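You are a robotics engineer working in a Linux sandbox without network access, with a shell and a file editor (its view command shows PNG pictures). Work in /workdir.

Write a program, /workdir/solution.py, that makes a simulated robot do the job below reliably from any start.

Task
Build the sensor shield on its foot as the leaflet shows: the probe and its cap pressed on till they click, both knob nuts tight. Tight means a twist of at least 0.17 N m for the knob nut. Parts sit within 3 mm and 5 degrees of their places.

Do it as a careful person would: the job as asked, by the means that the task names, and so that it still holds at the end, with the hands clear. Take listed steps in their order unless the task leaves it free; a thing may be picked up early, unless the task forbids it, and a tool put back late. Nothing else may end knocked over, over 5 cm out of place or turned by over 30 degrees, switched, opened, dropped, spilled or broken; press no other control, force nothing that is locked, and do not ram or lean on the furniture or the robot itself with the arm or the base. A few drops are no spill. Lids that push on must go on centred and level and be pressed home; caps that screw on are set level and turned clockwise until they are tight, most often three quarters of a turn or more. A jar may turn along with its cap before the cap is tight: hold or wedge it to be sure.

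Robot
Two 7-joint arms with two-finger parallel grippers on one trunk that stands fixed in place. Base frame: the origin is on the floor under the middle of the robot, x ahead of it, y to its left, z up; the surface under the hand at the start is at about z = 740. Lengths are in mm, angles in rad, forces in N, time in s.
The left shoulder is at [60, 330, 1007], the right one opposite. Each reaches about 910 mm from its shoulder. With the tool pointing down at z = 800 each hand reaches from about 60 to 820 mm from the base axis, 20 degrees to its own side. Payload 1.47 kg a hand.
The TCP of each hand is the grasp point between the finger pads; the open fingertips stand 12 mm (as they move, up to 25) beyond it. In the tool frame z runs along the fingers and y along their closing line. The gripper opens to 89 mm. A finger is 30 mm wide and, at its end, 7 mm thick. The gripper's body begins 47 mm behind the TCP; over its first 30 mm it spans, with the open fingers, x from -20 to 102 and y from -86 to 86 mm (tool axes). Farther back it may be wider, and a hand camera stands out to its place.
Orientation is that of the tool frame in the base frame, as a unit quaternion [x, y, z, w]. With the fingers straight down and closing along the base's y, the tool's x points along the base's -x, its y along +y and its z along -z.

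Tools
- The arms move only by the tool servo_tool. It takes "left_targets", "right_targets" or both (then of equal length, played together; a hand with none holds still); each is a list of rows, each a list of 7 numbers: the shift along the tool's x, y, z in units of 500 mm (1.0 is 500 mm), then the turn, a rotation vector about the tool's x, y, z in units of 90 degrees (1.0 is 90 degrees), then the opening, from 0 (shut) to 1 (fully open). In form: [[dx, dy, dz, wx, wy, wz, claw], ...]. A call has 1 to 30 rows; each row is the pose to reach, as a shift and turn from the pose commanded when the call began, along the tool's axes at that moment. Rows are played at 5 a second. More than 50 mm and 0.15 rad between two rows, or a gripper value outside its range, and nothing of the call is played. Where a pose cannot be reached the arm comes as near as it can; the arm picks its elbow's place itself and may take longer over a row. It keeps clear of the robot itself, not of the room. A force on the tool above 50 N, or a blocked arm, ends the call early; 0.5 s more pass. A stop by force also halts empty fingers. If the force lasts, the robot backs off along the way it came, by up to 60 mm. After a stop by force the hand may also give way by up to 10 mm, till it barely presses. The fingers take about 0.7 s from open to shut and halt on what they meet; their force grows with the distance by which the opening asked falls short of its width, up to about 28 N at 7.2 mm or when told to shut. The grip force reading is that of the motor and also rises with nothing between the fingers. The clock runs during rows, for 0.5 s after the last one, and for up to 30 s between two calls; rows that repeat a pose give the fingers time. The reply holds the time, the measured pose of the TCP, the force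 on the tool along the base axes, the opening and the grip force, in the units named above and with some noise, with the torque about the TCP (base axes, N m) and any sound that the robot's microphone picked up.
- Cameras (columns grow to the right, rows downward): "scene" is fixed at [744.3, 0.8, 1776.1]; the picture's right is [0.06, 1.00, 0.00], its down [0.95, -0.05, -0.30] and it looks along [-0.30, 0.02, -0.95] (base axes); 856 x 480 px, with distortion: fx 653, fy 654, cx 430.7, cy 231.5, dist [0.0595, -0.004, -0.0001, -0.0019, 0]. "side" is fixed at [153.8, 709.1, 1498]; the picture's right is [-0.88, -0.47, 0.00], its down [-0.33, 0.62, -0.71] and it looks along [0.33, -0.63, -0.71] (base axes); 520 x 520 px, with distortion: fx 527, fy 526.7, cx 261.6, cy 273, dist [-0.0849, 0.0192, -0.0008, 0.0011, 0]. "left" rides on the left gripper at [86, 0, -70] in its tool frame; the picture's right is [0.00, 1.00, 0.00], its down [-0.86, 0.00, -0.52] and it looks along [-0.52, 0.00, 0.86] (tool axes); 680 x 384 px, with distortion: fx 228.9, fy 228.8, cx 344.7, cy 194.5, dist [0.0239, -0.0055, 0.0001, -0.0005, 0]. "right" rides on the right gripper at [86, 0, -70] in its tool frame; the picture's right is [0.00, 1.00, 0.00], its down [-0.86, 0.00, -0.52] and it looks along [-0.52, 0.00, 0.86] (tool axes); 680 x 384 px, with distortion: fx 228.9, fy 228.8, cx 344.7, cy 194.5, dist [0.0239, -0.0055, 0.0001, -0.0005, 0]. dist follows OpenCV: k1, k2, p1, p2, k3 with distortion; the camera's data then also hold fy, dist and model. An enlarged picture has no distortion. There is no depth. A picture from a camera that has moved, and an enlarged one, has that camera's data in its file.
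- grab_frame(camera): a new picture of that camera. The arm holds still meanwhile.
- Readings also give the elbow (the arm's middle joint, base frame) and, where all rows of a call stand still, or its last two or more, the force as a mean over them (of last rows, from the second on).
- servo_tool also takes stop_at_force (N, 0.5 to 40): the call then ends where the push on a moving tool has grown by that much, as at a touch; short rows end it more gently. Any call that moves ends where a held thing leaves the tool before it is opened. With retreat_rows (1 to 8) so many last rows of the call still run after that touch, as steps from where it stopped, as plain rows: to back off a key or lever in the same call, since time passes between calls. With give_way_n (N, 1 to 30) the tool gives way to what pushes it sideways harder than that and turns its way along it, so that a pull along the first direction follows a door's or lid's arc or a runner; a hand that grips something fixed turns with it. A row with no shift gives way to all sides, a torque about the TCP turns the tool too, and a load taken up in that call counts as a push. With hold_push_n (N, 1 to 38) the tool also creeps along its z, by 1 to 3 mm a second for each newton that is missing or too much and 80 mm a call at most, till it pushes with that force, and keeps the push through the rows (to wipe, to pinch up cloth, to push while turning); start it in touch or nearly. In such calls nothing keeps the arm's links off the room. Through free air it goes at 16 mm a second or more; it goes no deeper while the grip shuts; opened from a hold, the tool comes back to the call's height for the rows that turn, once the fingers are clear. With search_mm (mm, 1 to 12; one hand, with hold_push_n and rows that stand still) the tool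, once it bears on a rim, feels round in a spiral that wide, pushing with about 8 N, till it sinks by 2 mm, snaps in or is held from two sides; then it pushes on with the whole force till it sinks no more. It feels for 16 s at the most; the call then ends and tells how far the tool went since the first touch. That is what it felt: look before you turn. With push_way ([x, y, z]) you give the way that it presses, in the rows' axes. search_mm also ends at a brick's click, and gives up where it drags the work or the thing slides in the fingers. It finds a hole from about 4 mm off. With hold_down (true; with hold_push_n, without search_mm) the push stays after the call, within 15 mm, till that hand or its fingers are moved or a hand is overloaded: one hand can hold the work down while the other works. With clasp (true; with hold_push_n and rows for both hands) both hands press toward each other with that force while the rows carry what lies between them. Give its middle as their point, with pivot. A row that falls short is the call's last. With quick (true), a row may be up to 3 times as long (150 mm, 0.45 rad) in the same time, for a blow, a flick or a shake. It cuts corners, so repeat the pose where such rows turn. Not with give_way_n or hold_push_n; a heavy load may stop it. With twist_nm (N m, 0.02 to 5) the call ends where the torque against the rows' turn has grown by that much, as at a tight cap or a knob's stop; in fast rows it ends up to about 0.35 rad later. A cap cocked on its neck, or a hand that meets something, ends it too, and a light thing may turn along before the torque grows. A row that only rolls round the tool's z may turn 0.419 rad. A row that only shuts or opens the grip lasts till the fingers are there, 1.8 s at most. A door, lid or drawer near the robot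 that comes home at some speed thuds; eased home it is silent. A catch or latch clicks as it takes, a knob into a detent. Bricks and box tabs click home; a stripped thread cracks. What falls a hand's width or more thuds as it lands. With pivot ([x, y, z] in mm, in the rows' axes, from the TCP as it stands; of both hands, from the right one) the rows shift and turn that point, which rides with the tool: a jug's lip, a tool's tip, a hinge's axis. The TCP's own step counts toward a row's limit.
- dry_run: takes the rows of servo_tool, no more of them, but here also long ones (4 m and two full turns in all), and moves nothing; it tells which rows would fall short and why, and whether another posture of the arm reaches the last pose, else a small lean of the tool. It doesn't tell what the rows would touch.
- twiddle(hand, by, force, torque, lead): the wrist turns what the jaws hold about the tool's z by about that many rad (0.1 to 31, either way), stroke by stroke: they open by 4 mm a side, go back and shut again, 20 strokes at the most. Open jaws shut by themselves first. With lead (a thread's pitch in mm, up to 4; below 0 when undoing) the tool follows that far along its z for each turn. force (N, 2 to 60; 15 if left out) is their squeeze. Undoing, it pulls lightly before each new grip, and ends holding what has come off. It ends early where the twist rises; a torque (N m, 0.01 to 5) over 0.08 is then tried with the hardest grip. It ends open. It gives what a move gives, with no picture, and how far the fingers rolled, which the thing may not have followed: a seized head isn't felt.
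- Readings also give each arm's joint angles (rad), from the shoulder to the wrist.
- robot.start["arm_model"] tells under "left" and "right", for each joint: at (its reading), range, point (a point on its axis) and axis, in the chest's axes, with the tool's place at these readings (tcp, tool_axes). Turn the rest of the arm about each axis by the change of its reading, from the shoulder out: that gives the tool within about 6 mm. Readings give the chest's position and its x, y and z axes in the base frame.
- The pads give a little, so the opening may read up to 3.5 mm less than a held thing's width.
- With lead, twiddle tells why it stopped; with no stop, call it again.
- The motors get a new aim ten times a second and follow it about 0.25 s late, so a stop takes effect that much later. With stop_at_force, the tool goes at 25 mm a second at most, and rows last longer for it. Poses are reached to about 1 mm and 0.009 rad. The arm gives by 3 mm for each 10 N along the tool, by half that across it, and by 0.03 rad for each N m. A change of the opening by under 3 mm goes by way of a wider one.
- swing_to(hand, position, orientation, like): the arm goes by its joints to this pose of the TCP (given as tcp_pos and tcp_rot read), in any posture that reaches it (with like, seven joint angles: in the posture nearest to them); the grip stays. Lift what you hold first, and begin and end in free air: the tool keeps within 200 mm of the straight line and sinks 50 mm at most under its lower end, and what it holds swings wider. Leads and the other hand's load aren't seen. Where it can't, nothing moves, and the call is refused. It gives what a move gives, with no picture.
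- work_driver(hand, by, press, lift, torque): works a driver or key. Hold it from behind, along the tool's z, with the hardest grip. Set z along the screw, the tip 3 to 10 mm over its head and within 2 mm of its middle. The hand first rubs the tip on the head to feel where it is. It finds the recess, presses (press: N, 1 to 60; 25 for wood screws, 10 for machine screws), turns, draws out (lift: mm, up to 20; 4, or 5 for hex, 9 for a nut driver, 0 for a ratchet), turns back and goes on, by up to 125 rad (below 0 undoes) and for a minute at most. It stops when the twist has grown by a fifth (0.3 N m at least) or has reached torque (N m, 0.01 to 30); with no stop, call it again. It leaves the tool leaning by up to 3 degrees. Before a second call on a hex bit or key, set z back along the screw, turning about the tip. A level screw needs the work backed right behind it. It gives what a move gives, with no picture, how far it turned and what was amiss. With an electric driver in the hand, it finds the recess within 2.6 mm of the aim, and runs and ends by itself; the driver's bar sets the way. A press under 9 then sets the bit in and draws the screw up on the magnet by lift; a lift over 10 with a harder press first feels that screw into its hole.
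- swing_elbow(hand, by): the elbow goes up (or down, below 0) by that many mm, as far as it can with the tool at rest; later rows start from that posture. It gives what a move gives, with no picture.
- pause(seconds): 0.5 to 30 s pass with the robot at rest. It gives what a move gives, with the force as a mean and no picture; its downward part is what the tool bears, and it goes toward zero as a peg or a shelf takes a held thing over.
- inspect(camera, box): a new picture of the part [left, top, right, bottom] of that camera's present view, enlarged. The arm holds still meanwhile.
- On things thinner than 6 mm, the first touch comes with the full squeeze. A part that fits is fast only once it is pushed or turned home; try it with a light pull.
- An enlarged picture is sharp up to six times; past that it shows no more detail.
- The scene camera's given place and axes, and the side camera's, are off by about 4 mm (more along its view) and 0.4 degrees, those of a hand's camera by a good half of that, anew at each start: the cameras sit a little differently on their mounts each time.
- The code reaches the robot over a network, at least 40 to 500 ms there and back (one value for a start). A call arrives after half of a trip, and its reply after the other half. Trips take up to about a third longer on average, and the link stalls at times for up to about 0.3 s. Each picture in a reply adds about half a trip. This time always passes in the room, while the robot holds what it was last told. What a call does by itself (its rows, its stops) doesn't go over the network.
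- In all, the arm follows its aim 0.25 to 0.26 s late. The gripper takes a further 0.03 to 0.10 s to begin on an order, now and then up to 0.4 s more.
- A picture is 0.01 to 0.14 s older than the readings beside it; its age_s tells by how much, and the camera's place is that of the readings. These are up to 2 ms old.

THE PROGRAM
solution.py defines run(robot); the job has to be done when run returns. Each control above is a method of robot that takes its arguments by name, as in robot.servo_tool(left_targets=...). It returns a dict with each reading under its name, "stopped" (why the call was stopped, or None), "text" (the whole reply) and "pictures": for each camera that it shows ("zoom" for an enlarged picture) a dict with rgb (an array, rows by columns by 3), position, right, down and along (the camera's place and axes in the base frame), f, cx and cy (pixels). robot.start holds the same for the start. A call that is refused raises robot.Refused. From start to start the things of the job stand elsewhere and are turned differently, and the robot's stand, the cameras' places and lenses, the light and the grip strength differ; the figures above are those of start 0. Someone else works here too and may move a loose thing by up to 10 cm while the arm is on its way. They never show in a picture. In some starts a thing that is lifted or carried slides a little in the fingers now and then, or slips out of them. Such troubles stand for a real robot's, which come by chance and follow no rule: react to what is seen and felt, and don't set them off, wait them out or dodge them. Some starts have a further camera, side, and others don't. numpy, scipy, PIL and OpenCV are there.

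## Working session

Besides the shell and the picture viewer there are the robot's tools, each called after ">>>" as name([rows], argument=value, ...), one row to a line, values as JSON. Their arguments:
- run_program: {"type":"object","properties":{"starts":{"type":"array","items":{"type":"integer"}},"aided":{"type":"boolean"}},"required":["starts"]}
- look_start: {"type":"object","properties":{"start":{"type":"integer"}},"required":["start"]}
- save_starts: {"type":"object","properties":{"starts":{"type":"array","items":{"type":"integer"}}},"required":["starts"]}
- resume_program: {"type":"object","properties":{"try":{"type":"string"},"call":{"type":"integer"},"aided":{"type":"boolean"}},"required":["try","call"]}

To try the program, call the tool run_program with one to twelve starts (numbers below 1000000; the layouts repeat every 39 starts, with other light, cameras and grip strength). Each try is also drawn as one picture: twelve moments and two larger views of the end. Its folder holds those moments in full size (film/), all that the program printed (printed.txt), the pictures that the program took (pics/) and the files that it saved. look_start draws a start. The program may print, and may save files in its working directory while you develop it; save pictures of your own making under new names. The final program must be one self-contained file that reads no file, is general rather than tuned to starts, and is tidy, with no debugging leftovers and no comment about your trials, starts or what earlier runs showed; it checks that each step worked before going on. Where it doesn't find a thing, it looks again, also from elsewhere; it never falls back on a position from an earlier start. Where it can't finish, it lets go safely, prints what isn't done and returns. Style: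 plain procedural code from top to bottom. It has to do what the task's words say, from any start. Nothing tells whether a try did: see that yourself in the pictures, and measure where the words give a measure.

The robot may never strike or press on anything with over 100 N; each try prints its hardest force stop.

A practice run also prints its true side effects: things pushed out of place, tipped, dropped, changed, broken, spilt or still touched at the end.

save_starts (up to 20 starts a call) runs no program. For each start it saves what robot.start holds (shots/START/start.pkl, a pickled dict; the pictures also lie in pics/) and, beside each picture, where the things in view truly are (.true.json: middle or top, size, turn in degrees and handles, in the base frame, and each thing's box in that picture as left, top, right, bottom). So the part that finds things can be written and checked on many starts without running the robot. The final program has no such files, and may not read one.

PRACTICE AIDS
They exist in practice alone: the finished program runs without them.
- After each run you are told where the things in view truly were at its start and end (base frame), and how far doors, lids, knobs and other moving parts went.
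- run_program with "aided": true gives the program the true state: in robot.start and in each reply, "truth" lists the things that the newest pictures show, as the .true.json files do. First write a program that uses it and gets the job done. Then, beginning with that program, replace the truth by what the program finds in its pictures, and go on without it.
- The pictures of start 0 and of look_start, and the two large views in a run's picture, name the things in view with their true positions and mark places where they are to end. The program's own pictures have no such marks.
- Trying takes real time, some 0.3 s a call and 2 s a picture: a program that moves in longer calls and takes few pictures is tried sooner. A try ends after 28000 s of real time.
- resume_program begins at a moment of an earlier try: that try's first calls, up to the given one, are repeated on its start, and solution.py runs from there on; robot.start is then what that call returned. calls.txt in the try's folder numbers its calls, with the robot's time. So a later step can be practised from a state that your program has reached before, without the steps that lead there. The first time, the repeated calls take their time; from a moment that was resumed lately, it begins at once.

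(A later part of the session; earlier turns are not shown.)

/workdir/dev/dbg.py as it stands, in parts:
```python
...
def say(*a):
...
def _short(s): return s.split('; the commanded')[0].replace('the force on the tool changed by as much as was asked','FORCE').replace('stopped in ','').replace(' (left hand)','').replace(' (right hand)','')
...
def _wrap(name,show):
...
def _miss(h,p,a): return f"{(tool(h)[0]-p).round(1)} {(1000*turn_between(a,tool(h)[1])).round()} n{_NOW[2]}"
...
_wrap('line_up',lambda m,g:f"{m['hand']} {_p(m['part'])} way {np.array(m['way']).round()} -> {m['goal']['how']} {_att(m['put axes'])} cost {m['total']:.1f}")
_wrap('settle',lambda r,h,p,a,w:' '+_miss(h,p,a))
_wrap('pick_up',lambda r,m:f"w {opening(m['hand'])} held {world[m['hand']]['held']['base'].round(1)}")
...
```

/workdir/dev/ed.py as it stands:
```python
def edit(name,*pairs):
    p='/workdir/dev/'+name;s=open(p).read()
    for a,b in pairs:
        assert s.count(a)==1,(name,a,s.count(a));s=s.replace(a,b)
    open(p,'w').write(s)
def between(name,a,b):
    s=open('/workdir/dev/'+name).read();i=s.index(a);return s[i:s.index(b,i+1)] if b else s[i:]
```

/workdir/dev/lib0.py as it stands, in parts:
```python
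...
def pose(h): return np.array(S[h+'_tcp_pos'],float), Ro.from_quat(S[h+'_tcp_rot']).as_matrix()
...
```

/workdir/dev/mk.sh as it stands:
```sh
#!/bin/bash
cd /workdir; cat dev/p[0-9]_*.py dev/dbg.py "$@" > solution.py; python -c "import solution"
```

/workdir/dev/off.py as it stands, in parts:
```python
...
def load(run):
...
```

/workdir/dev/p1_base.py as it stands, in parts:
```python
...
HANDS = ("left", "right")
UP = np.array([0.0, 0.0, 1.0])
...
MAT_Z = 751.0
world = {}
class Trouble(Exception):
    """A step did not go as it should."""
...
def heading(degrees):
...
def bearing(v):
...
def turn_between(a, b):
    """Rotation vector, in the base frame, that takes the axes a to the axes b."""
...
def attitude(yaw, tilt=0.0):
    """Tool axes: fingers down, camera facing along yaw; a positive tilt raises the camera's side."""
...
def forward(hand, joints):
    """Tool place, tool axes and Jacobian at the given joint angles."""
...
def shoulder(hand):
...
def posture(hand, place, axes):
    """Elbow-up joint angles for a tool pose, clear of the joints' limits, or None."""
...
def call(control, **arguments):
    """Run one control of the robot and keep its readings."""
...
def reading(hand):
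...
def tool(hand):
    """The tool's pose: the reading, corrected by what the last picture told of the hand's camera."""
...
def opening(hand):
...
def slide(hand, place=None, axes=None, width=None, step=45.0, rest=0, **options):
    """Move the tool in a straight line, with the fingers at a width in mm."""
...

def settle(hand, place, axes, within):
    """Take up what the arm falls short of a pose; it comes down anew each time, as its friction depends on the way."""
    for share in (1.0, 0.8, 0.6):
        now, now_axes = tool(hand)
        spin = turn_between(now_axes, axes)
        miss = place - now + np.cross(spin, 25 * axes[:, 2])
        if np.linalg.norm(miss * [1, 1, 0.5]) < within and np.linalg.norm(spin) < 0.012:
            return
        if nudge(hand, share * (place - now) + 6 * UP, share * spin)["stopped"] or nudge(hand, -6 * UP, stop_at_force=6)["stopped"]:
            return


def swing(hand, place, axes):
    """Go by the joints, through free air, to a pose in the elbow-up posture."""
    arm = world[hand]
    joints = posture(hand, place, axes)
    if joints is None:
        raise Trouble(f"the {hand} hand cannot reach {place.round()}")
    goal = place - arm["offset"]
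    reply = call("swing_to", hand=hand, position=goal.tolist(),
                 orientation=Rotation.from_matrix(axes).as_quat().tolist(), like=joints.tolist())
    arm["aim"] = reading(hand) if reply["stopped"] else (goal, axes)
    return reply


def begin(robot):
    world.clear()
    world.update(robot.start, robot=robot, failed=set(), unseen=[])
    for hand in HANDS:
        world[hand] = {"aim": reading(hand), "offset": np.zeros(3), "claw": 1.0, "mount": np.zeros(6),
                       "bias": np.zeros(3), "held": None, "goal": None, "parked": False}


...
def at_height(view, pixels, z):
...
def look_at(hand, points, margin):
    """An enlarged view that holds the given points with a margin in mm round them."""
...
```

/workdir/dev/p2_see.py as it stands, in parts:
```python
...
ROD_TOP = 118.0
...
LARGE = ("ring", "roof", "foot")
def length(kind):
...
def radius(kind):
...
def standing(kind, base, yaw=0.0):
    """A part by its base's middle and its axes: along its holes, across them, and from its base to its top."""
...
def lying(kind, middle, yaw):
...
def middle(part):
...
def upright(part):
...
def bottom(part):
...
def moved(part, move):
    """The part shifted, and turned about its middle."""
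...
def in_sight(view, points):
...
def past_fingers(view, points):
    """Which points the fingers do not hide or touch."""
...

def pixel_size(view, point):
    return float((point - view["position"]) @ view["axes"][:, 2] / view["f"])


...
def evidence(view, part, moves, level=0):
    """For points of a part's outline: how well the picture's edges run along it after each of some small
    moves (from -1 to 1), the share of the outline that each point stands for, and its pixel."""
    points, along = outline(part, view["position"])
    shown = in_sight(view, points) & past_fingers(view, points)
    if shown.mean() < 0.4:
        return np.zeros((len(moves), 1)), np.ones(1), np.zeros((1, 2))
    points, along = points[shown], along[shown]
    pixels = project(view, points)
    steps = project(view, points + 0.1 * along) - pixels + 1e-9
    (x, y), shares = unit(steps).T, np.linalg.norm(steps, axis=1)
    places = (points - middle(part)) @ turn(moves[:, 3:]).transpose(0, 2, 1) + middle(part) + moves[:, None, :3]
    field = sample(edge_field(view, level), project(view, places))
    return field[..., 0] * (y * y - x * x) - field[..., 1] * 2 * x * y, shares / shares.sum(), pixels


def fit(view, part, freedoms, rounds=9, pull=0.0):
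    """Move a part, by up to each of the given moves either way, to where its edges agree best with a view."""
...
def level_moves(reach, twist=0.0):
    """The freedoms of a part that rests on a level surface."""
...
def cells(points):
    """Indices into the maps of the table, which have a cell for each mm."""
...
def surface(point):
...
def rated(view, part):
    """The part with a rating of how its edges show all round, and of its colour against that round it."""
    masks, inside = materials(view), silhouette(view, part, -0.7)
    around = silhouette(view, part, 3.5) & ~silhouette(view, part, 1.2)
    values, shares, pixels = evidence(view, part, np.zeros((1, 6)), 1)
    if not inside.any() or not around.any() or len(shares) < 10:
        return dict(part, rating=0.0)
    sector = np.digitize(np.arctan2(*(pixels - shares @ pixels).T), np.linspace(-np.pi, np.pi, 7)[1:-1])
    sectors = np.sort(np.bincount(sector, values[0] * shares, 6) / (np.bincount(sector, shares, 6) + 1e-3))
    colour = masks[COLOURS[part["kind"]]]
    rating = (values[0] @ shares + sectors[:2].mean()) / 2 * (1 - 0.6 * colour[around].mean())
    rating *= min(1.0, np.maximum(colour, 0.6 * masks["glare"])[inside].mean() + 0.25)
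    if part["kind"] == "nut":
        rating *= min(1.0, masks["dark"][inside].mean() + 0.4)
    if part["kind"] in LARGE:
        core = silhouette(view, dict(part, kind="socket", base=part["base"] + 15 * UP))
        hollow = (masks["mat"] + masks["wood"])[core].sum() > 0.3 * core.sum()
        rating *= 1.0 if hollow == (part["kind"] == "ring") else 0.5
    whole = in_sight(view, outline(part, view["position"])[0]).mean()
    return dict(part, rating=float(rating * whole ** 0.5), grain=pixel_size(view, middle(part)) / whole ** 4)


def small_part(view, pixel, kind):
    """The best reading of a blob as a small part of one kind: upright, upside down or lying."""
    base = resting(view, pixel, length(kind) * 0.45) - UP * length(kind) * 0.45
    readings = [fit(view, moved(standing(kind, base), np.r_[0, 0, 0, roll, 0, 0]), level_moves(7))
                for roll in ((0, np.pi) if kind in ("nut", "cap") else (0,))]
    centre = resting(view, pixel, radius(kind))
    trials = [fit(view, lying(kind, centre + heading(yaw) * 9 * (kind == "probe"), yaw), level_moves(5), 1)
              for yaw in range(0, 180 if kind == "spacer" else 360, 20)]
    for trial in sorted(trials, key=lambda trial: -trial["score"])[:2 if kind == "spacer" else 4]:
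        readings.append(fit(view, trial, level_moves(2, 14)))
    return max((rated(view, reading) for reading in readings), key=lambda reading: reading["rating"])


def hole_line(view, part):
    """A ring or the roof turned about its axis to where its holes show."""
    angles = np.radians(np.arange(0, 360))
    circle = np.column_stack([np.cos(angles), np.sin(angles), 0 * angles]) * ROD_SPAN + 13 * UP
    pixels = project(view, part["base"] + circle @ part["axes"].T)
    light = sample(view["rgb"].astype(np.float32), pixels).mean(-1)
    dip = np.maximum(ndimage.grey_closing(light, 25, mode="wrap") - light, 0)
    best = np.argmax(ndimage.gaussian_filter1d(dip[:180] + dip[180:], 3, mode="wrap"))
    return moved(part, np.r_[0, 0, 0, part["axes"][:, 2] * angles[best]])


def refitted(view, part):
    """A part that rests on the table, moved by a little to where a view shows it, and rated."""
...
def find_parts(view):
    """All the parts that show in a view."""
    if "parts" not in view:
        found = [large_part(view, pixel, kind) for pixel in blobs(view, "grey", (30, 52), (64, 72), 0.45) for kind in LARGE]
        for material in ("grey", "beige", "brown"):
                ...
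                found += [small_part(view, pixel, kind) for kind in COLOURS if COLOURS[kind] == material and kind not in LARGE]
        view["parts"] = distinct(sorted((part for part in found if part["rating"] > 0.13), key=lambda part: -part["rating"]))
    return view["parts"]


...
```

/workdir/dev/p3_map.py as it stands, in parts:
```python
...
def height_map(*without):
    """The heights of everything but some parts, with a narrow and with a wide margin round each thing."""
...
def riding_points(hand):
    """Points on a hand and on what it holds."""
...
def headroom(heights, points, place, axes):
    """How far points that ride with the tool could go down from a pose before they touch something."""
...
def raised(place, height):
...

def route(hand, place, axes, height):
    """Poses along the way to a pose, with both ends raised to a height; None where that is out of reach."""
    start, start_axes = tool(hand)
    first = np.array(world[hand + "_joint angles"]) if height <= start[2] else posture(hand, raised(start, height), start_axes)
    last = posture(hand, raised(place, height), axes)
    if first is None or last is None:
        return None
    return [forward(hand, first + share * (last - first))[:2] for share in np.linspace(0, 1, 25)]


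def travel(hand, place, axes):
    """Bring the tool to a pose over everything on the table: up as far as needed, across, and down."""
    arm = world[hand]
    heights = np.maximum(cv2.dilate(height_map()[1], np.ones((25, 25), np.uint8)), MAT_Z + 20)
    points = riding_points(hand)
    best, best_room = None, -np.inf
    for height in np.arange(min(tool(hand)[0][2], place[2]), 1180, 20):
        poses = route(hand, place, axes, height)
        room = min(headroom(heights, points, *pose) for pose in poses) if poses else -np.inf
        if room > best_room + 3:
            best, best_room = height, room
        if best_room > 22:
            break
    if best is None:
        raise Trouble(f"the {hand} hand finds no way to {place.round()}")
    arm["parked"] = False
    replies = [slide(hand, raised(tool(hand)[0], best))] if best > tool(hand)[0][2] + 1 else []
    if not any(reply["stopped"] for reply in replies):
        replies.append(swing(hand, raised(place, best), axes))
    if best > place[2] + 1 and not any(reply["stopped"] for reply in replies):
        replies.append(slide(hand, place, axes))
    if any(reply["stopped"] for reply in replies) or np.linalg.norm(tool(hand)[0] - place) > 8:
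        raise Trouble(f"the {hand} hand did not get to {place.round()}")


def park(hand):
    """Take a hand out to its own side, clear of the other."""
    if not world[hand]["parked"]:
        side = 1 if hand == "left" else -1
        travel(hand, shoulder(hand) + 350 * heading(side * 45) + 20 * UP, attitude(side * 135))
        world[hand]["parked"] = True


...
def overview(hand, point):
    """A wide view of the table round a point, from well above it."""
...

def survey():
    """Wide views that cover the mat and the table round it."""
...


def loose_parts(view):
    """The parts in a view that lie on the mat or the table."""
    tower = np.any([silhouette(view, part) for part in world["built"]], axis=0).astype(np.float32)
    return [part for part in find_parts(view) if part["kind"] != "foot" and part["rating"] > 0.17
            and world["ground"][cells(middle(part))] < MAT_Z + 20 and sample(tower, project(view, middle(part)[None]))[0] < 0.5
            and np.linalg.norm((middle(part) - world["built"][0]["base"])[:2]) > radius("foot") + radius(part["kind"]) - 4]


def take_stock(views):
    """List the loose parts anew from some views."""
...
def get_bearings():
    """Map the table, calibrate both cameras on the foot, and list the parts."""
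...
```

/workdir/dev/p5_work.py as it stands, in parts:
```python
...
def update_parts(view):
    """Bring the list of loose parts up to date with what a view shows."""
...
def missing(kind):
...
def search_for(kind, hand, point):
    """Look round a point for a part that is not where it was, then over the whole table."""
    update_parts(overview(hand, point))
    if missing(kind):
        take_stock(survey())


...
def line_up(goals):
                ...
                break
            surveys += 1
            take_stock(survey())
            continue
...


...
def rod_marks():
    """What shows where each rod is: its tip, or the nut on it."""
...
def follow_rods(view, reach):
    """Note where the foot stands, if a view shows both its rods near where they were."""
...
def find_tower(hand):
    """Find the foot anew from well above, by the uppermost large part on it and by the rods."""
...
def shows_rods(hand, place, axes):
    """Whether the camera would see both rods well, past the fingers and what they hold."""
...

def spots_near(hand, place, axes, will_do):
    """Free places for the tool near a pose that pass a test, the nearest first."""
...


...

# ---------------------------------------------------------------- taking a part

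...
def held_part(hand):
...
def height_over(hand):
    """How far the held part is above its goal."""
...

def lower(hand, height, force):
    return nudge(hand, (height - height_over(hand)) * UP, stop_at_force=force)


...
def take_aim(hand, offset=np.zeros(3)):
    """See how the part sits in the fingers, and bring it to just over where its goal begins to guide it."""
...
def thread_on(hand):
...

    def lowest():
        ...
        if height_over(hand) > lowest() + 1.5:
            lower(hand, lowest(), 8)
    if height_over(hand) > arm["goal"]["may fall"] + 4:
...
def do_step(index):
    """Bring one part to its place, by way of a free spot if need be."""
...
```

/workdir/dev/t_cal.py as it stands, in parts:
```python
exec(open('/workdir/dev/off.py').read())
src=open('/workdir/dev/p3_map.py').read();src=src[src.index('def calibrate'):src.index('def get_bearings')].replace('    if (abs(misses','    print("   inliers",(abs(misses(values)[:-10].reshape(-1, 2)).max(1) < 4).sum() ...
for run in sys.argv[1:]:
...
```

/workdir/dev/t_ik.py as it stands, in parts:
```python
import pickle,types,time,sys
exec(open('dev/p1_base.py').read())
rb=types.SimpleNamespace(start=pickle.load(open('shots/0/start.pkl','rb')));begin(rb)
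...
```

```bash
cd /workdir; cat > /tmp/e.py <<'E'
exec(open('/workdir/dev/ed.py').read())
edit('p1_base.py',(between('p1_base.py','def settle(','def begin('),'''def settle(hand, place, axes, within):
    """Take up what the arm falls short of a pose."""
    for _ in range(8):
        now, now_axes = tool(hand)
        spin = turn_between(now_axes, axes)
        miss = place - now + np.cross(spin, 25 * axes[:, 2])
        if np.linalg.norm(miss * [1, 1, 0.4]) < within and np.linalg.norm(spin) < 0.012:
            return
        if nudge(hand, 0.6 * (place - now), 0.5 * spin, stop_at_force=6)["stopped"]:
            return


def swing(hand, place, axes, joints):
    """Go by the joints, through free air, to a pose in a given posture; tells whether nothing stopped the arm."""
    arm = world[hand]
    goal = place - arm["offset"]
    reply = call("swing_to", hand=hand, position=goal.tolist(),
                 orientation=Rotation.from_matrix(axes).as_quat().tolist(), like=joints.tolist())
    arm["aim"] = reading(hand) if reply["stopped"] else (goal, axes)
    return not reply["stopped"]


'''))
edit('p3_map.py',(between('p3_map.py','def route(','def park('),'''def route(hand, place, axes, height):
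    """Postures along the way to a pose, with both ends raised to a height; none where that is out of reach."""
    start, start_axes = tool(hand)
    first = np.array(world[hand + "_joint angles"]) if height < start[2] + 4 else posture(hand, raised(start, height), start_axes)
    last = posture(hand, raised(place, height), axes)
    return [] if first is None or last is None else list(np.linspace(first, last, 25))


def cross_over(hand, place, axes):
    """Swing to a pose, in stages where the robot will not do it in one; tells whether nothing stopped the arm."""
    postures = route(hand, place, axes, 0)
    try:
        return swing(hand, place, axes, postures[-1])
    except Trouble:
        return (all(swing(hand, *forward(hand, joints)[:2], joints) for joints in postures[6:-1:6])
                and swing(hand, place, axes, postures[-1]))


def travel(hand, place, axes):
    """Bring the tool to a pose over everything on the table: up as far as needed, across, and down."""
    heights = np.maximum(cv2.dilate(height_map()[1], np.ones((25, 25), np.uint8)), MAT_Z + 20)
    points = riding_points(hand)
    best, best_room = None, -np.inf
    for height in np.arange(min(tool(hand)[0][2], place[2]), 1180, 20):
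        room = min((headroom(heights, points, *forward(hand, joints)[:2]) for joints in route(hand, place, axes, height)), default=-np.inf)
        if room > best_room + 3:
            best, best_room = height, room
        if best_room > 22:
            break
    if best is None:
        raise Trouble(f"the {hand} hand finds no way to {place.round()}")
    world[hand]["parked"] = False
    if (best > tool(hand)[0][2] + 1 and slide(hand, raised(tool(hand)[0], best))["stopped"]
            or not cross_over(hand, raised(place, best), axes)
            or best > place[2] + 1 and slide(hand, place, axes)["stopped"]
            or np.linalg.norm(tool(hand)[0] - place) > 8):
        raise Trouble(f"the {hand} hand did not get to {place.round()}")


'''),
(between('p3_map.py','def survey(','def loose_parts('),'''def survey(look=lambda hand, point: [overview(hand, point)]):
    """Views that cover the mat and the table round it."""
    low, high = world["mat limits"]
    points = [np.array([high[0] + x, (low[1] + high[1]) / 2 + y, MAT_Z])
              for x, y in ((-250, -330), (-60, -330), (-60, 0), (-250, 0), (-250, 330), (-60, 330))]
    return [view for point in points for view in look("right" if point[1] < 0 else "left", point)]


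def overview_and_details(hand, point):
    """A wide view, and enlarged ones of the small things in it that are hard to make out."""
    view = overview(hand, point)
    doubtful = [part for part in loose_parts(view, 0.1) if part["kind"] not in LARGE and part["rating"] < 0.35]
    return [view] + [look_at(hand, middle(part), 45) for part in doubtful[:5]]


'''),
('def loose_parts(view):','def loose_parts(view, least=0.17):'),('part["rating"] > 0.17\n','part["rating"] > least\n'))
edit('p2_see.py',('def pixel_size(','''def past_mat(view, points):
    """Which points the mat's raised edge does not hide."""
    rays = view["position"] - points
    return (points[:, 2] > MAT_Z - 1) | ~world["mat"][cells(points + rays * (MAT_Z - points[:, 2:]) / rays[:, 2:])]


def pixel_size('''),('shown = in_sight(view, points) & past_fingers(view, points)\n','shown = in_sight(view, points) & past_fingers(view, points) & past_mat(view, points)\n'),
('if part["rating"] > 0.13)','if part["rating"] > 0.1)'))
edit('p5_work.py',(between('p5_work.py','def spots_near(','# ---------------------------------------------------------------- taking a part'),'''def rod_lookouts(hand, place, axes):
    """Free poses near a given one from which the camera sees both rods, the nearest first."""
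    heights, points = height_map()[1], riding_points(hand)
    for distance, rise, angle in itertools.product((0, 35, 70, 105, 135), (0, 40), range(0, 360, 45)):
        spot = place + distance * heading(angle) + rise * UP
        if ((distance or not angle) and shows_rods(hand, spot, axes) and headroom(heights, points, spot, axes) > 15
                and posture(hand, spot, axes) is not None):
            yield spot, axes


def look_at_rods(hand, poses):
    """Whether a look from near one of some poses, or else from over the foot, shows the rods near where they were."""
    over = world["built"][0]["base"] + (ROD_TOP + 75) * UP
    poses = poses + [(over, attitude(bearing(over - shoulder(hand)) + yaw)) for yaw in (0, 70, -70)]
    lookouts = (lookout for pose in poses for lookout in itertools.islice(rod_lookouts(hand, *pose), 0, 4, 3))
    for place, axes in itertools.islice(lookouts, 3):
        travel(hand, place, axes)
        if follow_rods(look_at(hand, [middle(mark) for mark in rod_marks()], 18), 5):
            return True
    return False


def check_foot(hand, place, axes):
    """See where the foot now stands, from near a pose over it."""
    if not look_at_rods(hand, [(place, axes)]):
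        find_tower(hand)
        if not look_at_rods(hand, []):
            raise Trouble("the rods do not show from close by")


'''),
('''    update_parts(overview(hand, point))
    if missing(kind):
        take_stock(survey())''','''    for view in overview_and_details(hand, point):
        update_parts(view)
    if missing(kind):
        take_stock(survey(overview_and_details))'''),
('''            surveys += 1
            take_stock(survey())''','''            surveys += 1
            take_stock(survey(overview_and_details))'''),
('''        take_stock(survey())
        if tally''','''        take_stock(survey(overview_and_details))
        if tally'''),
('''def lower(hand, height, force):
    return nudge(hand, (height - height_over(hand)) * UP, stop_at_force=force)''','''def lower(hand, height, force, step=1.5):
    """Bring the held part down to a height over its goal, in short rows, so that a touch ends the move gently."""
    return nudge(hand, (height - height_over(hand)) * UP, stop_at_force=force, step=step)'''),
('lower(hand, lowest(), 8)','lower(hand, lowest(), 8, 4.0)'))
edit('dbg.py',("_wrap('settle',lambda r,h,p,a,w:' '+_miss(h,p,a))","""_settle=settle
def settle(h,p,a,w):
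    global nudge
    n0=nudge;tr=[(tool(h)[0]-p).round(1)]
    def nudge(*x,**k): r=n0(*x,**k);tr.append((tool(h)[0]-p).round(1));return r
    try: _settle(h,p,a,w)
    finally: nudge=n0
    say('settle',w,(1000*turn_between(a,tool(h)[1])).round(),' '.join(str(t.tolist()).replace(' ','') for t in tr))"""))
E
python /tmp/e.py; cat > dev/x4.py <<'E'
def _st(tag,hand,r): say(f"   {tag} h {height_over(hand):.2f} xy {(held_part(hand)['base']-world[hand]['goal']['base'])[:2].round(1)} F {r[hand+'_wrist_force']} T {r[hand+'_torque']} w {opening(hand)} {r.get('heard','')} {_short(r['stopped'] or '')}")
def _push(hand,top):
    for i in range(14):
        r=nudge(hand,-0.7*UP,rest=2);_st('down',hand,r)
        if r[hand+'_wrist_force'][2]>top: break
def press_on(hand):
    kind=world[hand]['held']['kind'];say('PRESS',kind)
    take_aim(hand)
    r=lower(hand,2,4,1.0);_st('lower',hand,r)
    if height_over(hand)>3.5:
        for i in range(3):
            r=lower(hand,2,4,0.7);_st('lower',hand,r)
            if height_over(hand)<3.5: break
    if height_over(hand)>3.5:
        r=slide(hand,rest=4,hold_push_n=12,search_mm=3,push_way=(-tool(hand)[1][2]).tolist());_st('search',hand,r)
    _push(hand,16)
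    for i in range(24):
        r=nudge(hand,0.7*UP,rest=2);_st('up',hand,r)
        if kind=='probe' and r[hand+'_wrist_force'][2]<-5 or 'pop' in str(r.get('heard')): break
    if kind=='cap':
        r=nudge(hand,3*UP,rest=2);_st('up',hand,r);look_at(hand,held_part(hand)['base']-15*UP,30)
        _push(hand,20)
    elif 'pop' in str(r.get('heard')): _push(hand,16)
    world[hand]['aim']=reading(hand);nudge(hand,-0.3*UP)
def _run(robot):
    begin(robot);get_bearings();do_step(0);do_step(1)
    for h in HANDS: park(h)
E
dev/mk.sh dev/x4.py; cat > /tmp/a.py <<'E'
exec(open('/workdir/dev/off.py').read())
V=load('runs/016_start14')
for i in (98,119,121,124,127,130,142):
    v=V[i];print(i,[(p['kind'],upright(p),round(bearing(p['axes'][:,2])),middle(p).round(1),round(p['rating'],2)) for p in find_parts(v)+[refitted(v,p) for p in v['known'] if in_sight(v,middle(p))]])
E
python /tmp/a.py
```

```text
98 [('spacer', np.False_, -4, array([343.2, 132. , 747. ]), 0.53), ('spacer', np.False_, -4, array([343.2, 132. , 747. ]), 0.53)]
119 [('spacer', np.False_, 90, array([671.6, -10.3, 758. ]), 0.17), ('spacer', np.False_, 2, array([679.3,  -7.5, 747. ]), 0.5)]
121 [('spacer', np.False_, 84, array([671.9, -10.6, 758. ]), 0.18), ('spacer', np.False_, 2, array([679.7,  -7.5, 747. ]), 0.49)]
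124 [('spacer', np.False_, 83, array([670.8, -16.3, 758. ]), 0.23), ('spacer', np.False_, 1, array([679.8, -13.1, 747. ]), 0.48)]
127 [('spacer', np.False_, 91, array([671. , -16.1, 758. ]), 0.18), ('spacer', np.False_, 2, array([679.2, -18. , 747. ]), 0.48)]
130 [('spacer', np.False_, 90, array([671.7, -17.4, 758. ]), 0.17), ('spacer', np.False_, 89, array([625.9, -48.3, 758. ]), 0.11), ('spacer', np.False_, 2, array([679.8, -18.6, 747. ]), 0.48)]
142 [('spacer', np.False_, 90, array([670.3, -20.7, 758. ]), 0.17), ('spacer', np.False_, 2, array([679.9, -18.2, 747. ]), 0.49)]
```

```bash
cd /workdir; cat > /tmp/e.py <<'E'
exec(open('/workdir/dev/ed.py').read())
edit('p2_see.py',(between('p2_see.py','def small_part(','def hole_line('),'''def small_part(view, pixel, kind):
    """The best reading of a blob as a small part of one kind: upright, upside down or lying, on the mat or the table."""
    readings = []
    for level in {surface(at_height(view, pixel, MAT_Z + 5) + 10 * heading(angle)) for angle in range(0, 360, 90)}:
        base = at_height(view, pixel, level + length(kind) * 0.45) - UP * length(kind) * 0.45
        readings += [fit(view, moved(standing(kind, base), np.r_[0, 0, 0, roll, 0, 0]), level_moves(7))
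                     for roll in ((0, np.pi) if kind in ("nut", "cap") else (0,))]
        centre = at_height(view, pixel, level + radius(kind))
        trials = [fit(view, lying(kind, centre + heading(yaw) * 9 * (kind == "probe"), yaw), level_moves(5), 1)
                  for yaw in range(0, 180 if kind == "spacer" else 360, 20)]
        for trial in sorted(trials, key=lambda trial: -trial["score"])[:2 if kind == "spacer" else 4]:
            readings.append(fit(view, trial, level_moves(2, 14)))
    return max((rated(view, reading) for reading in readings), key=lambda reading: reading["rating"])


'''),
('''    whole = in_sight(view, outline''','''    if abs(bottom(part) - surface(part["base"] + min(13, length(part["kind"]) / 2) * part["axes"][:, 2])) > 3:
        rating *= 0.6
    whole = in_sight(view, outline'''))
E
python /tmp/e.py; python /tmp/a.py; cat dev/t_find.py; dev/mk.sh dev/x4.py
```

```text
98 [('spacer', np.False_, -4, array([343.2, 132. , 747. ]), 0.53), ('spacer', np.False_, -4, array([343.2, 132. , 747. ]), 0.53)]
119 [('spacer', np.False_, 2, array([679.3,  -7.5, 747. ]), 0.5), ('spacer', np.False_, 2, array([679.3,  -7.5, 747. ]), 0.5)]
121 [('spacer', np.False_, 2, array([679.6,  -7.6, 747. ]), 0.49), ('spacer', np.False_, 2, array([679.7,  -7.5, 747. ]), 0.49)]
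124 [('spacer', np.False_, 2, array([679.8, -13.1, 747. ]), 0.48), ('spacer', np.False_, 1, array([679.8, -13.1, 747. ]), 0.48)]
127 [('spacer', np.False_, 2, array([679.2, -18. , 747. ]), 0.48), ('spacer', np.False_, 2, array([679.2, -18. , 747. ]), 0.48)]
130 [('spacer', np.False_, 2, array([679.8, -18.6, 747. ]), 0.48), ('spacer', np.False_, 89, array([625.9, -48.3, 758. ]), 0.11), ('spacer', np.False_, 2, array([679.8, -18.6, 747. ]), 0.48)]
142 [('spacer', np.False_, 2, array([679.9, -18.2, 747. ]), 0.49), ('spacer', np.False_, 2, array([679.9, -18.2, 747. ]), 0.49)]
exec(open('/workdir/dev/off.py').read())
names={'shield spacer':'spacer','louvre ring':'ring','shield roof':'roof','temperature probe':'probe'}
for s in map(int,sys.argv[1:]):
    setup(s);V=pickle.load(open(f'runs/010_start{s}/views.pkl','rb'));t=time.time();map_mat(V)
    ims=[];al=[]
    for v in V:
        P=find_parts(v);al+=P;ims.append(draw(v,P,1.3))
    mont(ims,2,f'/tmp/f{s}.png')
    al=distinct(sorted(al,key=lambda p:-p['rating']));out=[];low=[]
    for T in truth(s):
        m=[p for p in al if np.linalg.norm((middle(p)-T['centre'])[:2])<8]
        if not m: out.append(f"MISS {names[T['name']]} {T['centre']}");continue
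        p=m[0];al=[q for q in al if q is not p];low.append(p['rating'])
        if p['kind']!=names[T['name']] or upright(p)!=(T['tilt']<45): out.append(f"WRONG {p['kind']} {upright(p)} {T['centre']}")
        elif not upright(p):
            e=(bearing(p['axes'][:,2])-T['yaw'])%180-90
            if abs(e)>8: out.append(f'yaw {e:.0f}')
        elif p['kind'] in LARGE:
            e=(bearing(p['axes'][:,0])-T['yaw']+90)%180-90
            if abs(e)>3: out.append(f'ryaw {e:.0f}')
    print(s,f'{time.time()-t:.0f}s',np.sort(low)[:3],out,' | '.join(f"{p['kind']}{'' if upright(p) else 'L'} {middle(p)[:2].round()} {p['rating']:.2f}" for p in al))
```

>>> run_program(starts=[37,2,1,5,7,18], aided=true)

```text
start 37: the program ran to its end; ended at 318 s after 180 calls; force stops 0; side effects: none; picture: runs/017_start37/film.png
truly, at the start (base frame, mm): shield spacer middle [759.0, 117.0, 759.0], turned 35.0 degrees; shield spacer middle [725.0, -218.0, 759.0], turned 51.0 degrees; louvre ring middle [535.0, 335.0, 763.0], turned -90.0 degrees; shield spacer middle [504.0, 228.0, 759.0], turned -14.0 degrees; shield spacer middle [711.0, 252.0, 759.0], turned 97.0 degrees; louvre ring middle [535.0, 485.0, 763.0], turned -90.0 degrees; shield spacer middle [589.0, -239.0, 748.0], turned -55.0 degrees; shield spacer middle [439.0, -155.0, 748.0], turned 124.0 degrees; louvre ring middle [685.0, 335.0, 763.0], turned -90.0 degrees; shield spacer middle [590.0, 57.0, 759.0], turned -97.0 degrees; shield spacer middle [538.0, 137.0, 759.0], turned -152.0 degrees; louvre ring middle [685.0, 485.0, 763.0], turned -90.0 degrees; shield spacer middle [533.0, 56.0, 759.0], turned -19.0 degrees; shield spacer middle [439.0, 69.0, 748.0], turned 157.0 degrees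; shield roof middle [680.0, 0.0, 764.0], turned -90.0 degrees; temperature probe middle [531.0, 14.0, 775.0], turned -123.0 degrees
truly, at the end (base frame, mm): shield spacer middle [759.0, 117.0, 759.0], turned 35.0 degrees; shield spacer middle [725.0, -218.0, 759.0], turned 51.0 degrees; louvre ring middle [535.0, 335.0, 763.0], turned -90.0 degrees; shield spacer middle [504.0, 228.0, 759.0], turned -14.0 degrees; shield spacer middle [711.0, 252.0, 759.0], turned 97.0 degrees; louvre ring middle [535.0, 485.0, 763.0], turned -90.0 degrees; shield spacer middle [589.0, -239.0, 748.0], turned -55.0 degrees; shield spacer middle [439.0, -155.0, 748.0], turned 124.0 degrees; louvre ring middle [685.0, 335.0, 763.0], turned -90.0 degrees; shield spacer middle [590.0, 57.0, 759.0], turned -97.0 degrees; shield spacer middle [538.0, 137.0, 759.0], turned -152.0 degrees; louvre ring middle [685.0, 485.0, 763.0], turned -90.0 degrees; shield spacer middle [533.0, 56.0, 759.0], turned -19.0 degrees; shield spacer middle [439.0, 69.0, 748.0], turned 157.0 degrees; shield roof middle [680.0, 0.0, 764.0], turned -90.0 degrees; temperature probe middle [630.0, 170.0, 791.0], turned -78.0 degrees

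start 2: the program ran to its end; ended at 250 s after 160 calls; force stops 0; side effects: none; picture: runs/017_start2/film.png
truly, at the start (base frame, mm): shield spacer middle [547.0, -68.0, 759.0], turned 39.0 degrees; shield spacer middle [746.0, -262.0, 746.0], turned 84.0 degrees; louvre ring middle [493.0, 177.0, 763.0], turned 77.0 degrees; shield spacer middle [391.0, -100.0, 746.0], turned 90.0 degrees; shield spacer middle [415.0, -179.0, 759.0], turned 130.0 degrees; louvre ring middle [485.0, 335.0, 763.0], turned -90.0 degrees; shield spacer middle [417.0, -399.0, 748.0], turned 156.0 degrees; shield spacer middle [509.0, -62.0, 759.0], turned 15.0 degrees; louvre ring middle [635.0, 185.0, 763.0], turned -90.0 degrees; shield spacer middle [389.0, -234.0, 748.0], turned 50.0 degrees; shield spacer middle [734.0, -287.0, 748.0], turned -46.0 degrees; louvre ring middle [635.0, 335.0, 763.0], turned -90.0 degrees; shield spacer middle [481.0, -238.0, 759.0], turned 93.0 degrees; shield spacer middle [385.0, -148.0, 748.0], turned -15.0 degrees; shield roof middle [630.0, -150.0, 764.0], turned -90.0 degrees; temperature probe middle [391.0, 272.0, 764.0], turned -169.0 degrees
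truly, at the end (base frame, mm): shield spacer middle [547.0, -68.0, 759.0], turned 39.0 degrees; shield spacer middle [746.0, -262.0, 746.0], turned 84.0 degrees; louvre ring middle [493.0, 177.0, 763.0], turned 77.0 degrees; shield spacer middle [391.0, -100.0, 746.0], turned 90.0 degrees; shield spacer middle [415.0, -179.0, 759.0], turned 130.0 degrees; louvre ring middle [485.0, 335.0, 763.0], turned -90.0 degrees; shield spacer middle [417.0, -399.0, 748.0], turned 156.0 degrees; shield spacer middle [509.0, -62.0, 759.0], turned 15.0 degrees; louvre ring middle [635.0, 185.0, 763.0], turned -90.0 degrees; shield spacer middle [389.0, -234.0, 748.0], turned 50.0 degrees; shield spacer middle [734.0, -287.0, 748.0], turned -46.0 degrees; louvre ring middle [635.0, 335.0, 763.0], turned -90.0 degrees; shield spacer middle [481.0, -238.0, 759.0], turned 93.0 degrees; shield spacer middle [385.0, -148.0, 748.0], turned -15.0 degrees; shield roof middle [630.0, -150.0, 764.0], turned -90.0 degrees; temperature probe middle [580.0, 20.0, 791.0], turned 131.0 degrees

start 1: the program ran to its end; ended at 272 s after 171 calls; force stops 0; side effects: none; picture: runs/017_start1/film.png
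truly, at the start (base frame, mm): shield spacer middle [372.0, -155.0, 748.0], turned -57.0 degrees; shield spacer middle [391.0, 291.0, 746.0], turned -97.0 degrees; louvre ring middle [485.0, 285.0, 763.0], turned -90.0 degrees; shield spacer middle [577.0, 29.0, 759.0], turned 83.0 degrees; shield spacer middle [711.0, -77.0, 759.0], turned -3.0 degrees; louvre ring middle [485.0, 435.0, 763.0], turned -90.0 degrees; shield spacer middle [551.0, -23.0, 759.0], turned -161.0 degrees; shield spacer middle [417.0, -291.0, 748.0], turned -88.0 degrees; louvre ring middle [635.0, 285.0, 763.0], turned -90.0 degrees; shield spacer middle [386.0, -78.0, 746.0], turned -84.0 degrees; shield spacer middle [732.0, -222.0, 748.0], turned -58.0 degrees; louvre ring middle [635.0, 435.0, 763.0], turned -90.0 degrees; shield spacer middle [504.0, -302.0, 746.0], turned 1.0 degrees; shield spacer middle [380.0, -45.0, 748.0], turned 8.0 degrees; shield roof middle [630.0, -50.0, 764.0], turned -90.0 degrees; temperature probe middle [679.0, 80.0, 775.0], turned -169.0 degrees
truly, at the end (base frame, mm): shield spacer middle [372.0, -155.0, 748.0], turned -57.0 degrees; shield spacer middle [391.0, 291.0, 746.0], turned -97.0 degrees; louvre ring middle [485.0, 285.0, 763.0], turned -90.0 degrees; shield spacer middle [577.0, 29.0, 759.0], turned 83.0 degrees; shield spacer middle [711.0, -77.0, 759.0], turned -3.0 degrees; louvre ring middle [485.0, 435.0, 763.0], turned -90.0 degrees; shield spacer middle [551.0, -23.0, 759.0], turned -161.0 degrees; shield spacer middle [417.0, -291.0, 748.0], turned -88.0 degrees; louvre ring middle [635.0, 285.0, 763.0], turned -90.0 degrees; shield spacer middle [386.0, -78.0, 746.0], turned -84.0 degrees; shield spacer middle [732.0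, -222.0, 748.0], turned -58.0 degrees; louvre ring middle [635.0, 435.0, 763.0], turned -90.0 degrees; shield spacer middle [504.0, -302.0, 746.0], turned 1.0 degrees; shield spacer middle [380.0, -45.0, 748.0], turned 8.0 degrees; shield roof middle [630.0, -50.0, 764.0], turned -90.0 degrees; temperature probe middle [580.0, 119.0, 791.0], turned -140.0 degrees

start 5: the program ran to its end; ended at 288 s after 170 calls; force stops 0; side effects: none; picture: runs/017_start5/film.png
truly, at the start (base frame, mm): shield spacer middle [567.0, 204.0, 759.0], turned -156.0 degrees; shield spacer middle [633.0, 60.0, 759.0], turned 176.0 degrees; louvre ring middle [435.0, 285.0, 763.0], turned -90.0 degrees; shield spacer middle [356.0, 188.0, 759.0], turned -171.0 degrees; shield spacer middle [662.0, 125.0, 759.0], turned 91.0 degrees; louvre ring middle [435.0, 435.0, 763.0], turned -90.0 degrees; shield spacer middle [374.0, -7.0, 759.0], turned 84.0 degrees; shield spacer middle [691.0, -145.0, 748.0], turned -135.0 degrees; louvre ring middle [585.0, 285.0, 763.0], turned -90.0 degrees; shield spacer middle [328.0, -52.0, 748.0], turned -13.0 degrees; shield spacer middle [471.0, -299.0, 748.0], turned -67.0 degrees; louvre ring middle [585.0, 435.0, 763.0], turned -90.0 degrees; shield spacer middle [322.0, -239.0, 746.0], turned -89.0 degrees; shield spacer middle [341.0, -293.0, 748.0], turned 70.0 degrees; shield roof middle [580.0, -50.0, 764.0], turned -90.0 degrees; temperature probe middle [445.0, 8.0, 775.0], turned 133.0 degrees
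truly, at the end (base frame, mm): shield spacer middle [567.0, 204.0, 759.0], turned -156.0 degrees; shield spacer middle [633.0, 60.0, 759.0], turned 176.0 degrees; louvre ring middle [435.0, 285.0, 763.0], turned -90.0 degrees; shield spacer middle [356.0, 188.0, 759.0], turned -171.0 degrees; shield spacer middle [662.0, 125.0, 759.0], turned 91.0 degrees; louvre ring middle [435.0, 435.0, 763.0], turned -90.0 degrees; shield spacer middle [374.0, -7.0, 759.0], turned 84.0 degrees; shield spacer middle [691.0, -145.0, 748.0], turned -135.0 degrees; louvre ring middle [585.0, 285.0, 763.0], turned -90.0 degrees; shield spacer middle [328.0, -52.0, 748.0], turned -13.0 degrees; shield spacer middle [471.0, -299.0, 748.0], turned -67.0 degrees; louvre ring middle [585.0, 435.0, 763.0], turned -90.0 degrees; shield spacer middle [322.0, -239.0, 746.0], turned -89.0 degrees; shield spacer middle [341.0, -293.0, 748.0], turned 70.0 degrees; shield roof middle [580.0, -50.0, 764.0], turned -90.0 degrees; temperature probe middle [530.0, 121.0, 791.0], turned 102.0 degrees

start 7: the program ran to its end; ended at 279 s after 171 calls; force stops 0; side effects: none; picture: runs/017_start7/film.png
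truly, at the start (base frame, mm): shield spacer middle [338.0, -180.0, 748.0], turned 108.0 degrees; shield spacer middle [338.0, 310.0, 748.0], turned 121.0 degrees; louvre ring middle [435.0, 335.0, 763.0], turned -90.0 degrees; shield spacer middle [665.0, 126.0, 759.0], turned 48.0 degrees; shield spacer middle [404.0, -219.0, 759.0], turned -44.0 degrees; louvre ring middle [435.0, 485.0, 763.0], turned -90.0 degrees; shield spacer middle [336.0, -31.0, 748.0], turned 151.0 degrees; shield spacer middle [430.0, -25.0, 759.0], turned 127.0 degrees; louvre ring middle [585.0, 335.0, 763.0], turned -90.0 degrees; shield spacer middle [377.0, 30.0, 759.0], turned -86.0 degrees; shield spacer middle [655.0, 92.0, 759.0], turned 8.0 degrees; louvre ring middle [585.0, 485.0, 763.0], turned -90.0 degrees; shield spacer middle [334.0, -217.0, 748.0], turned 15.0 degrees; shield spacer middle [493.0, 20.0, 759.0], turned -96.0 degrees; shield roof middle [580.0, 0.0, 764.0], turned -90.0 degrees; temperature probe middle [326.0, -109.0, 764.0], turned 34.0 degrees
truly, at the end (base frame, mm): shield spacer middle [338.0, -180.0, 748.0], turned 108.0 degrees; shield spacer middle [338.0, 310.0, 748.0], turned 121.0 degrees; louvre ring middle [435.0, 335.0, 763.0], turned -90.0 degrees; shield spacer middle [665.0, 126.0, 759.0], turned 48.0 degrees; shield spacer middle [404.0, -219.0, 759.0], turned -44.0 degrees; louvre ring middle [435.0, 485.0, 763.0], turned -90.0 degrees; shield spacer middle [336.0, -31.0, 748.0], turned 151.0 degrees; shield spacer middle [430.0, -25.0, 759.0], turned 127.0 degrees; louvre ring middle [585.0, 335.0, 763.0], turned -90.0 degrees; shield spacer middle [377.0, 30.0, 759.0], turned -86.0 degrees; shield spacer middle [655.0, 92.0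, 759.0], turned 8.0 degrees; louvre ring middle [585.0, 485.0, 763.0], turned -90.0 degrees; shield spacer middle [334.0, -217.0, 748.0], turned 15.0 degrees; shield spacer middle [493.0, 20.0, 759.0], turned -96.0 degrees; shield roof middle [580.0, 0.0, 764.0], turned -90.0 degrees; temperature probe middle [531.0, 170.0, 791.0], turned -41.0 degrees

start 18: the program ran to its end; ended at 397 s after 166 calls; force stops 0; side effects: none; picture: runs/017_start18/film.png
truly, at the start (base frame, mm): shield spacer middle [486.0, 77.0, 759.0], turned 91.0 degrees; shield spacer middle [436.0, -279.0, 748.0], turned 1.0 degrees; louvre ring middle [535.0, 185.0, 763.0], turned -90.0 degrees; shield spacer middle [563.0, -396.0, 748.0], turned 60.0 degrees; shield spacer middle [424.0, -90.0, 748.0], turned -40.0 degrees; louvre ring middle [535.0, 335.0, 763.0], turned -90.0 degrees; shield spacer middle [441.0, 30.0, 748.0], turned -149.0 degrees; shield spacer middle [595.0, -141.0, 759.0], turned -60.0 degrees; louvre ring middle [685.0, 185.0, 763.0], turned -90.0 degrees; shield spacer middle [564.0, -189.0, 759.0], turned -47.0 degrees; shield spacer middle [565.0, -81.0, 759.0], turned -163.0 degrees; louvre ring middle [685.0, 335.0, 763.0], turned -90.0 degrees; shield spacer middle [529.0, -338.0, 759.0], turned -19.0 degrees; shield spacer middle [540.0, -12.0, 759.0], turned 9.0 degrees; shield roof middle [680.0, -150.0, 764.0], turned -90.0 degrees; temperature probe middle [426.0, -134.0, 748.0], turned 90.0 degrees
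truly, at the end (base frame, mm): shield spacer middle [486.0, 77.0, 759.0], turned 91.0 degrees; shield spacer middle [436.0, -279.0, 748.0], turned 1.0 degrees; louvre ring middle [535.0, 185.0, 763.0], turned -90.0 degrees; shield spacer middle [563.0, -396.0, 748.0], turned 60.0 degrees; shield spacer middle [424.0, -90.0, 748.0], turned -40.0 degrees; louvre ring middle [535.0, 335.0, 763.0], turned -90.0 degrees; shield spacer middle [441.0, 30.0, 748.0], turned -149.0 degrees; shield spacer middle [595.0, -141.0, 759.0], turned -60.0 degrees; louvre ring middle [685.0, 185.0, 763.0], turned -90.0 degrees; shield spacer middle [564.0, -189.0, 759.0], turned -47.0 degrees; shield spacer middle [481.0, -91.0, 759.0], turned -166.0 degrees; louvre ring middle [685.0, 335.0, 763.0], turned -90.0 degrees; shield spacer middle [529.0, -338.0, 759.0], turned -19.0 degrees; shield spacer middle [540.0, -12.0, 759.0], turned 9.0 degrees; shield roof middle [680.0, -150.0, 764.0], turned -90.0 degrees; temperature probe middle [496.0, -39.0, 759.0], turned -110.0 degrees
EXC
```

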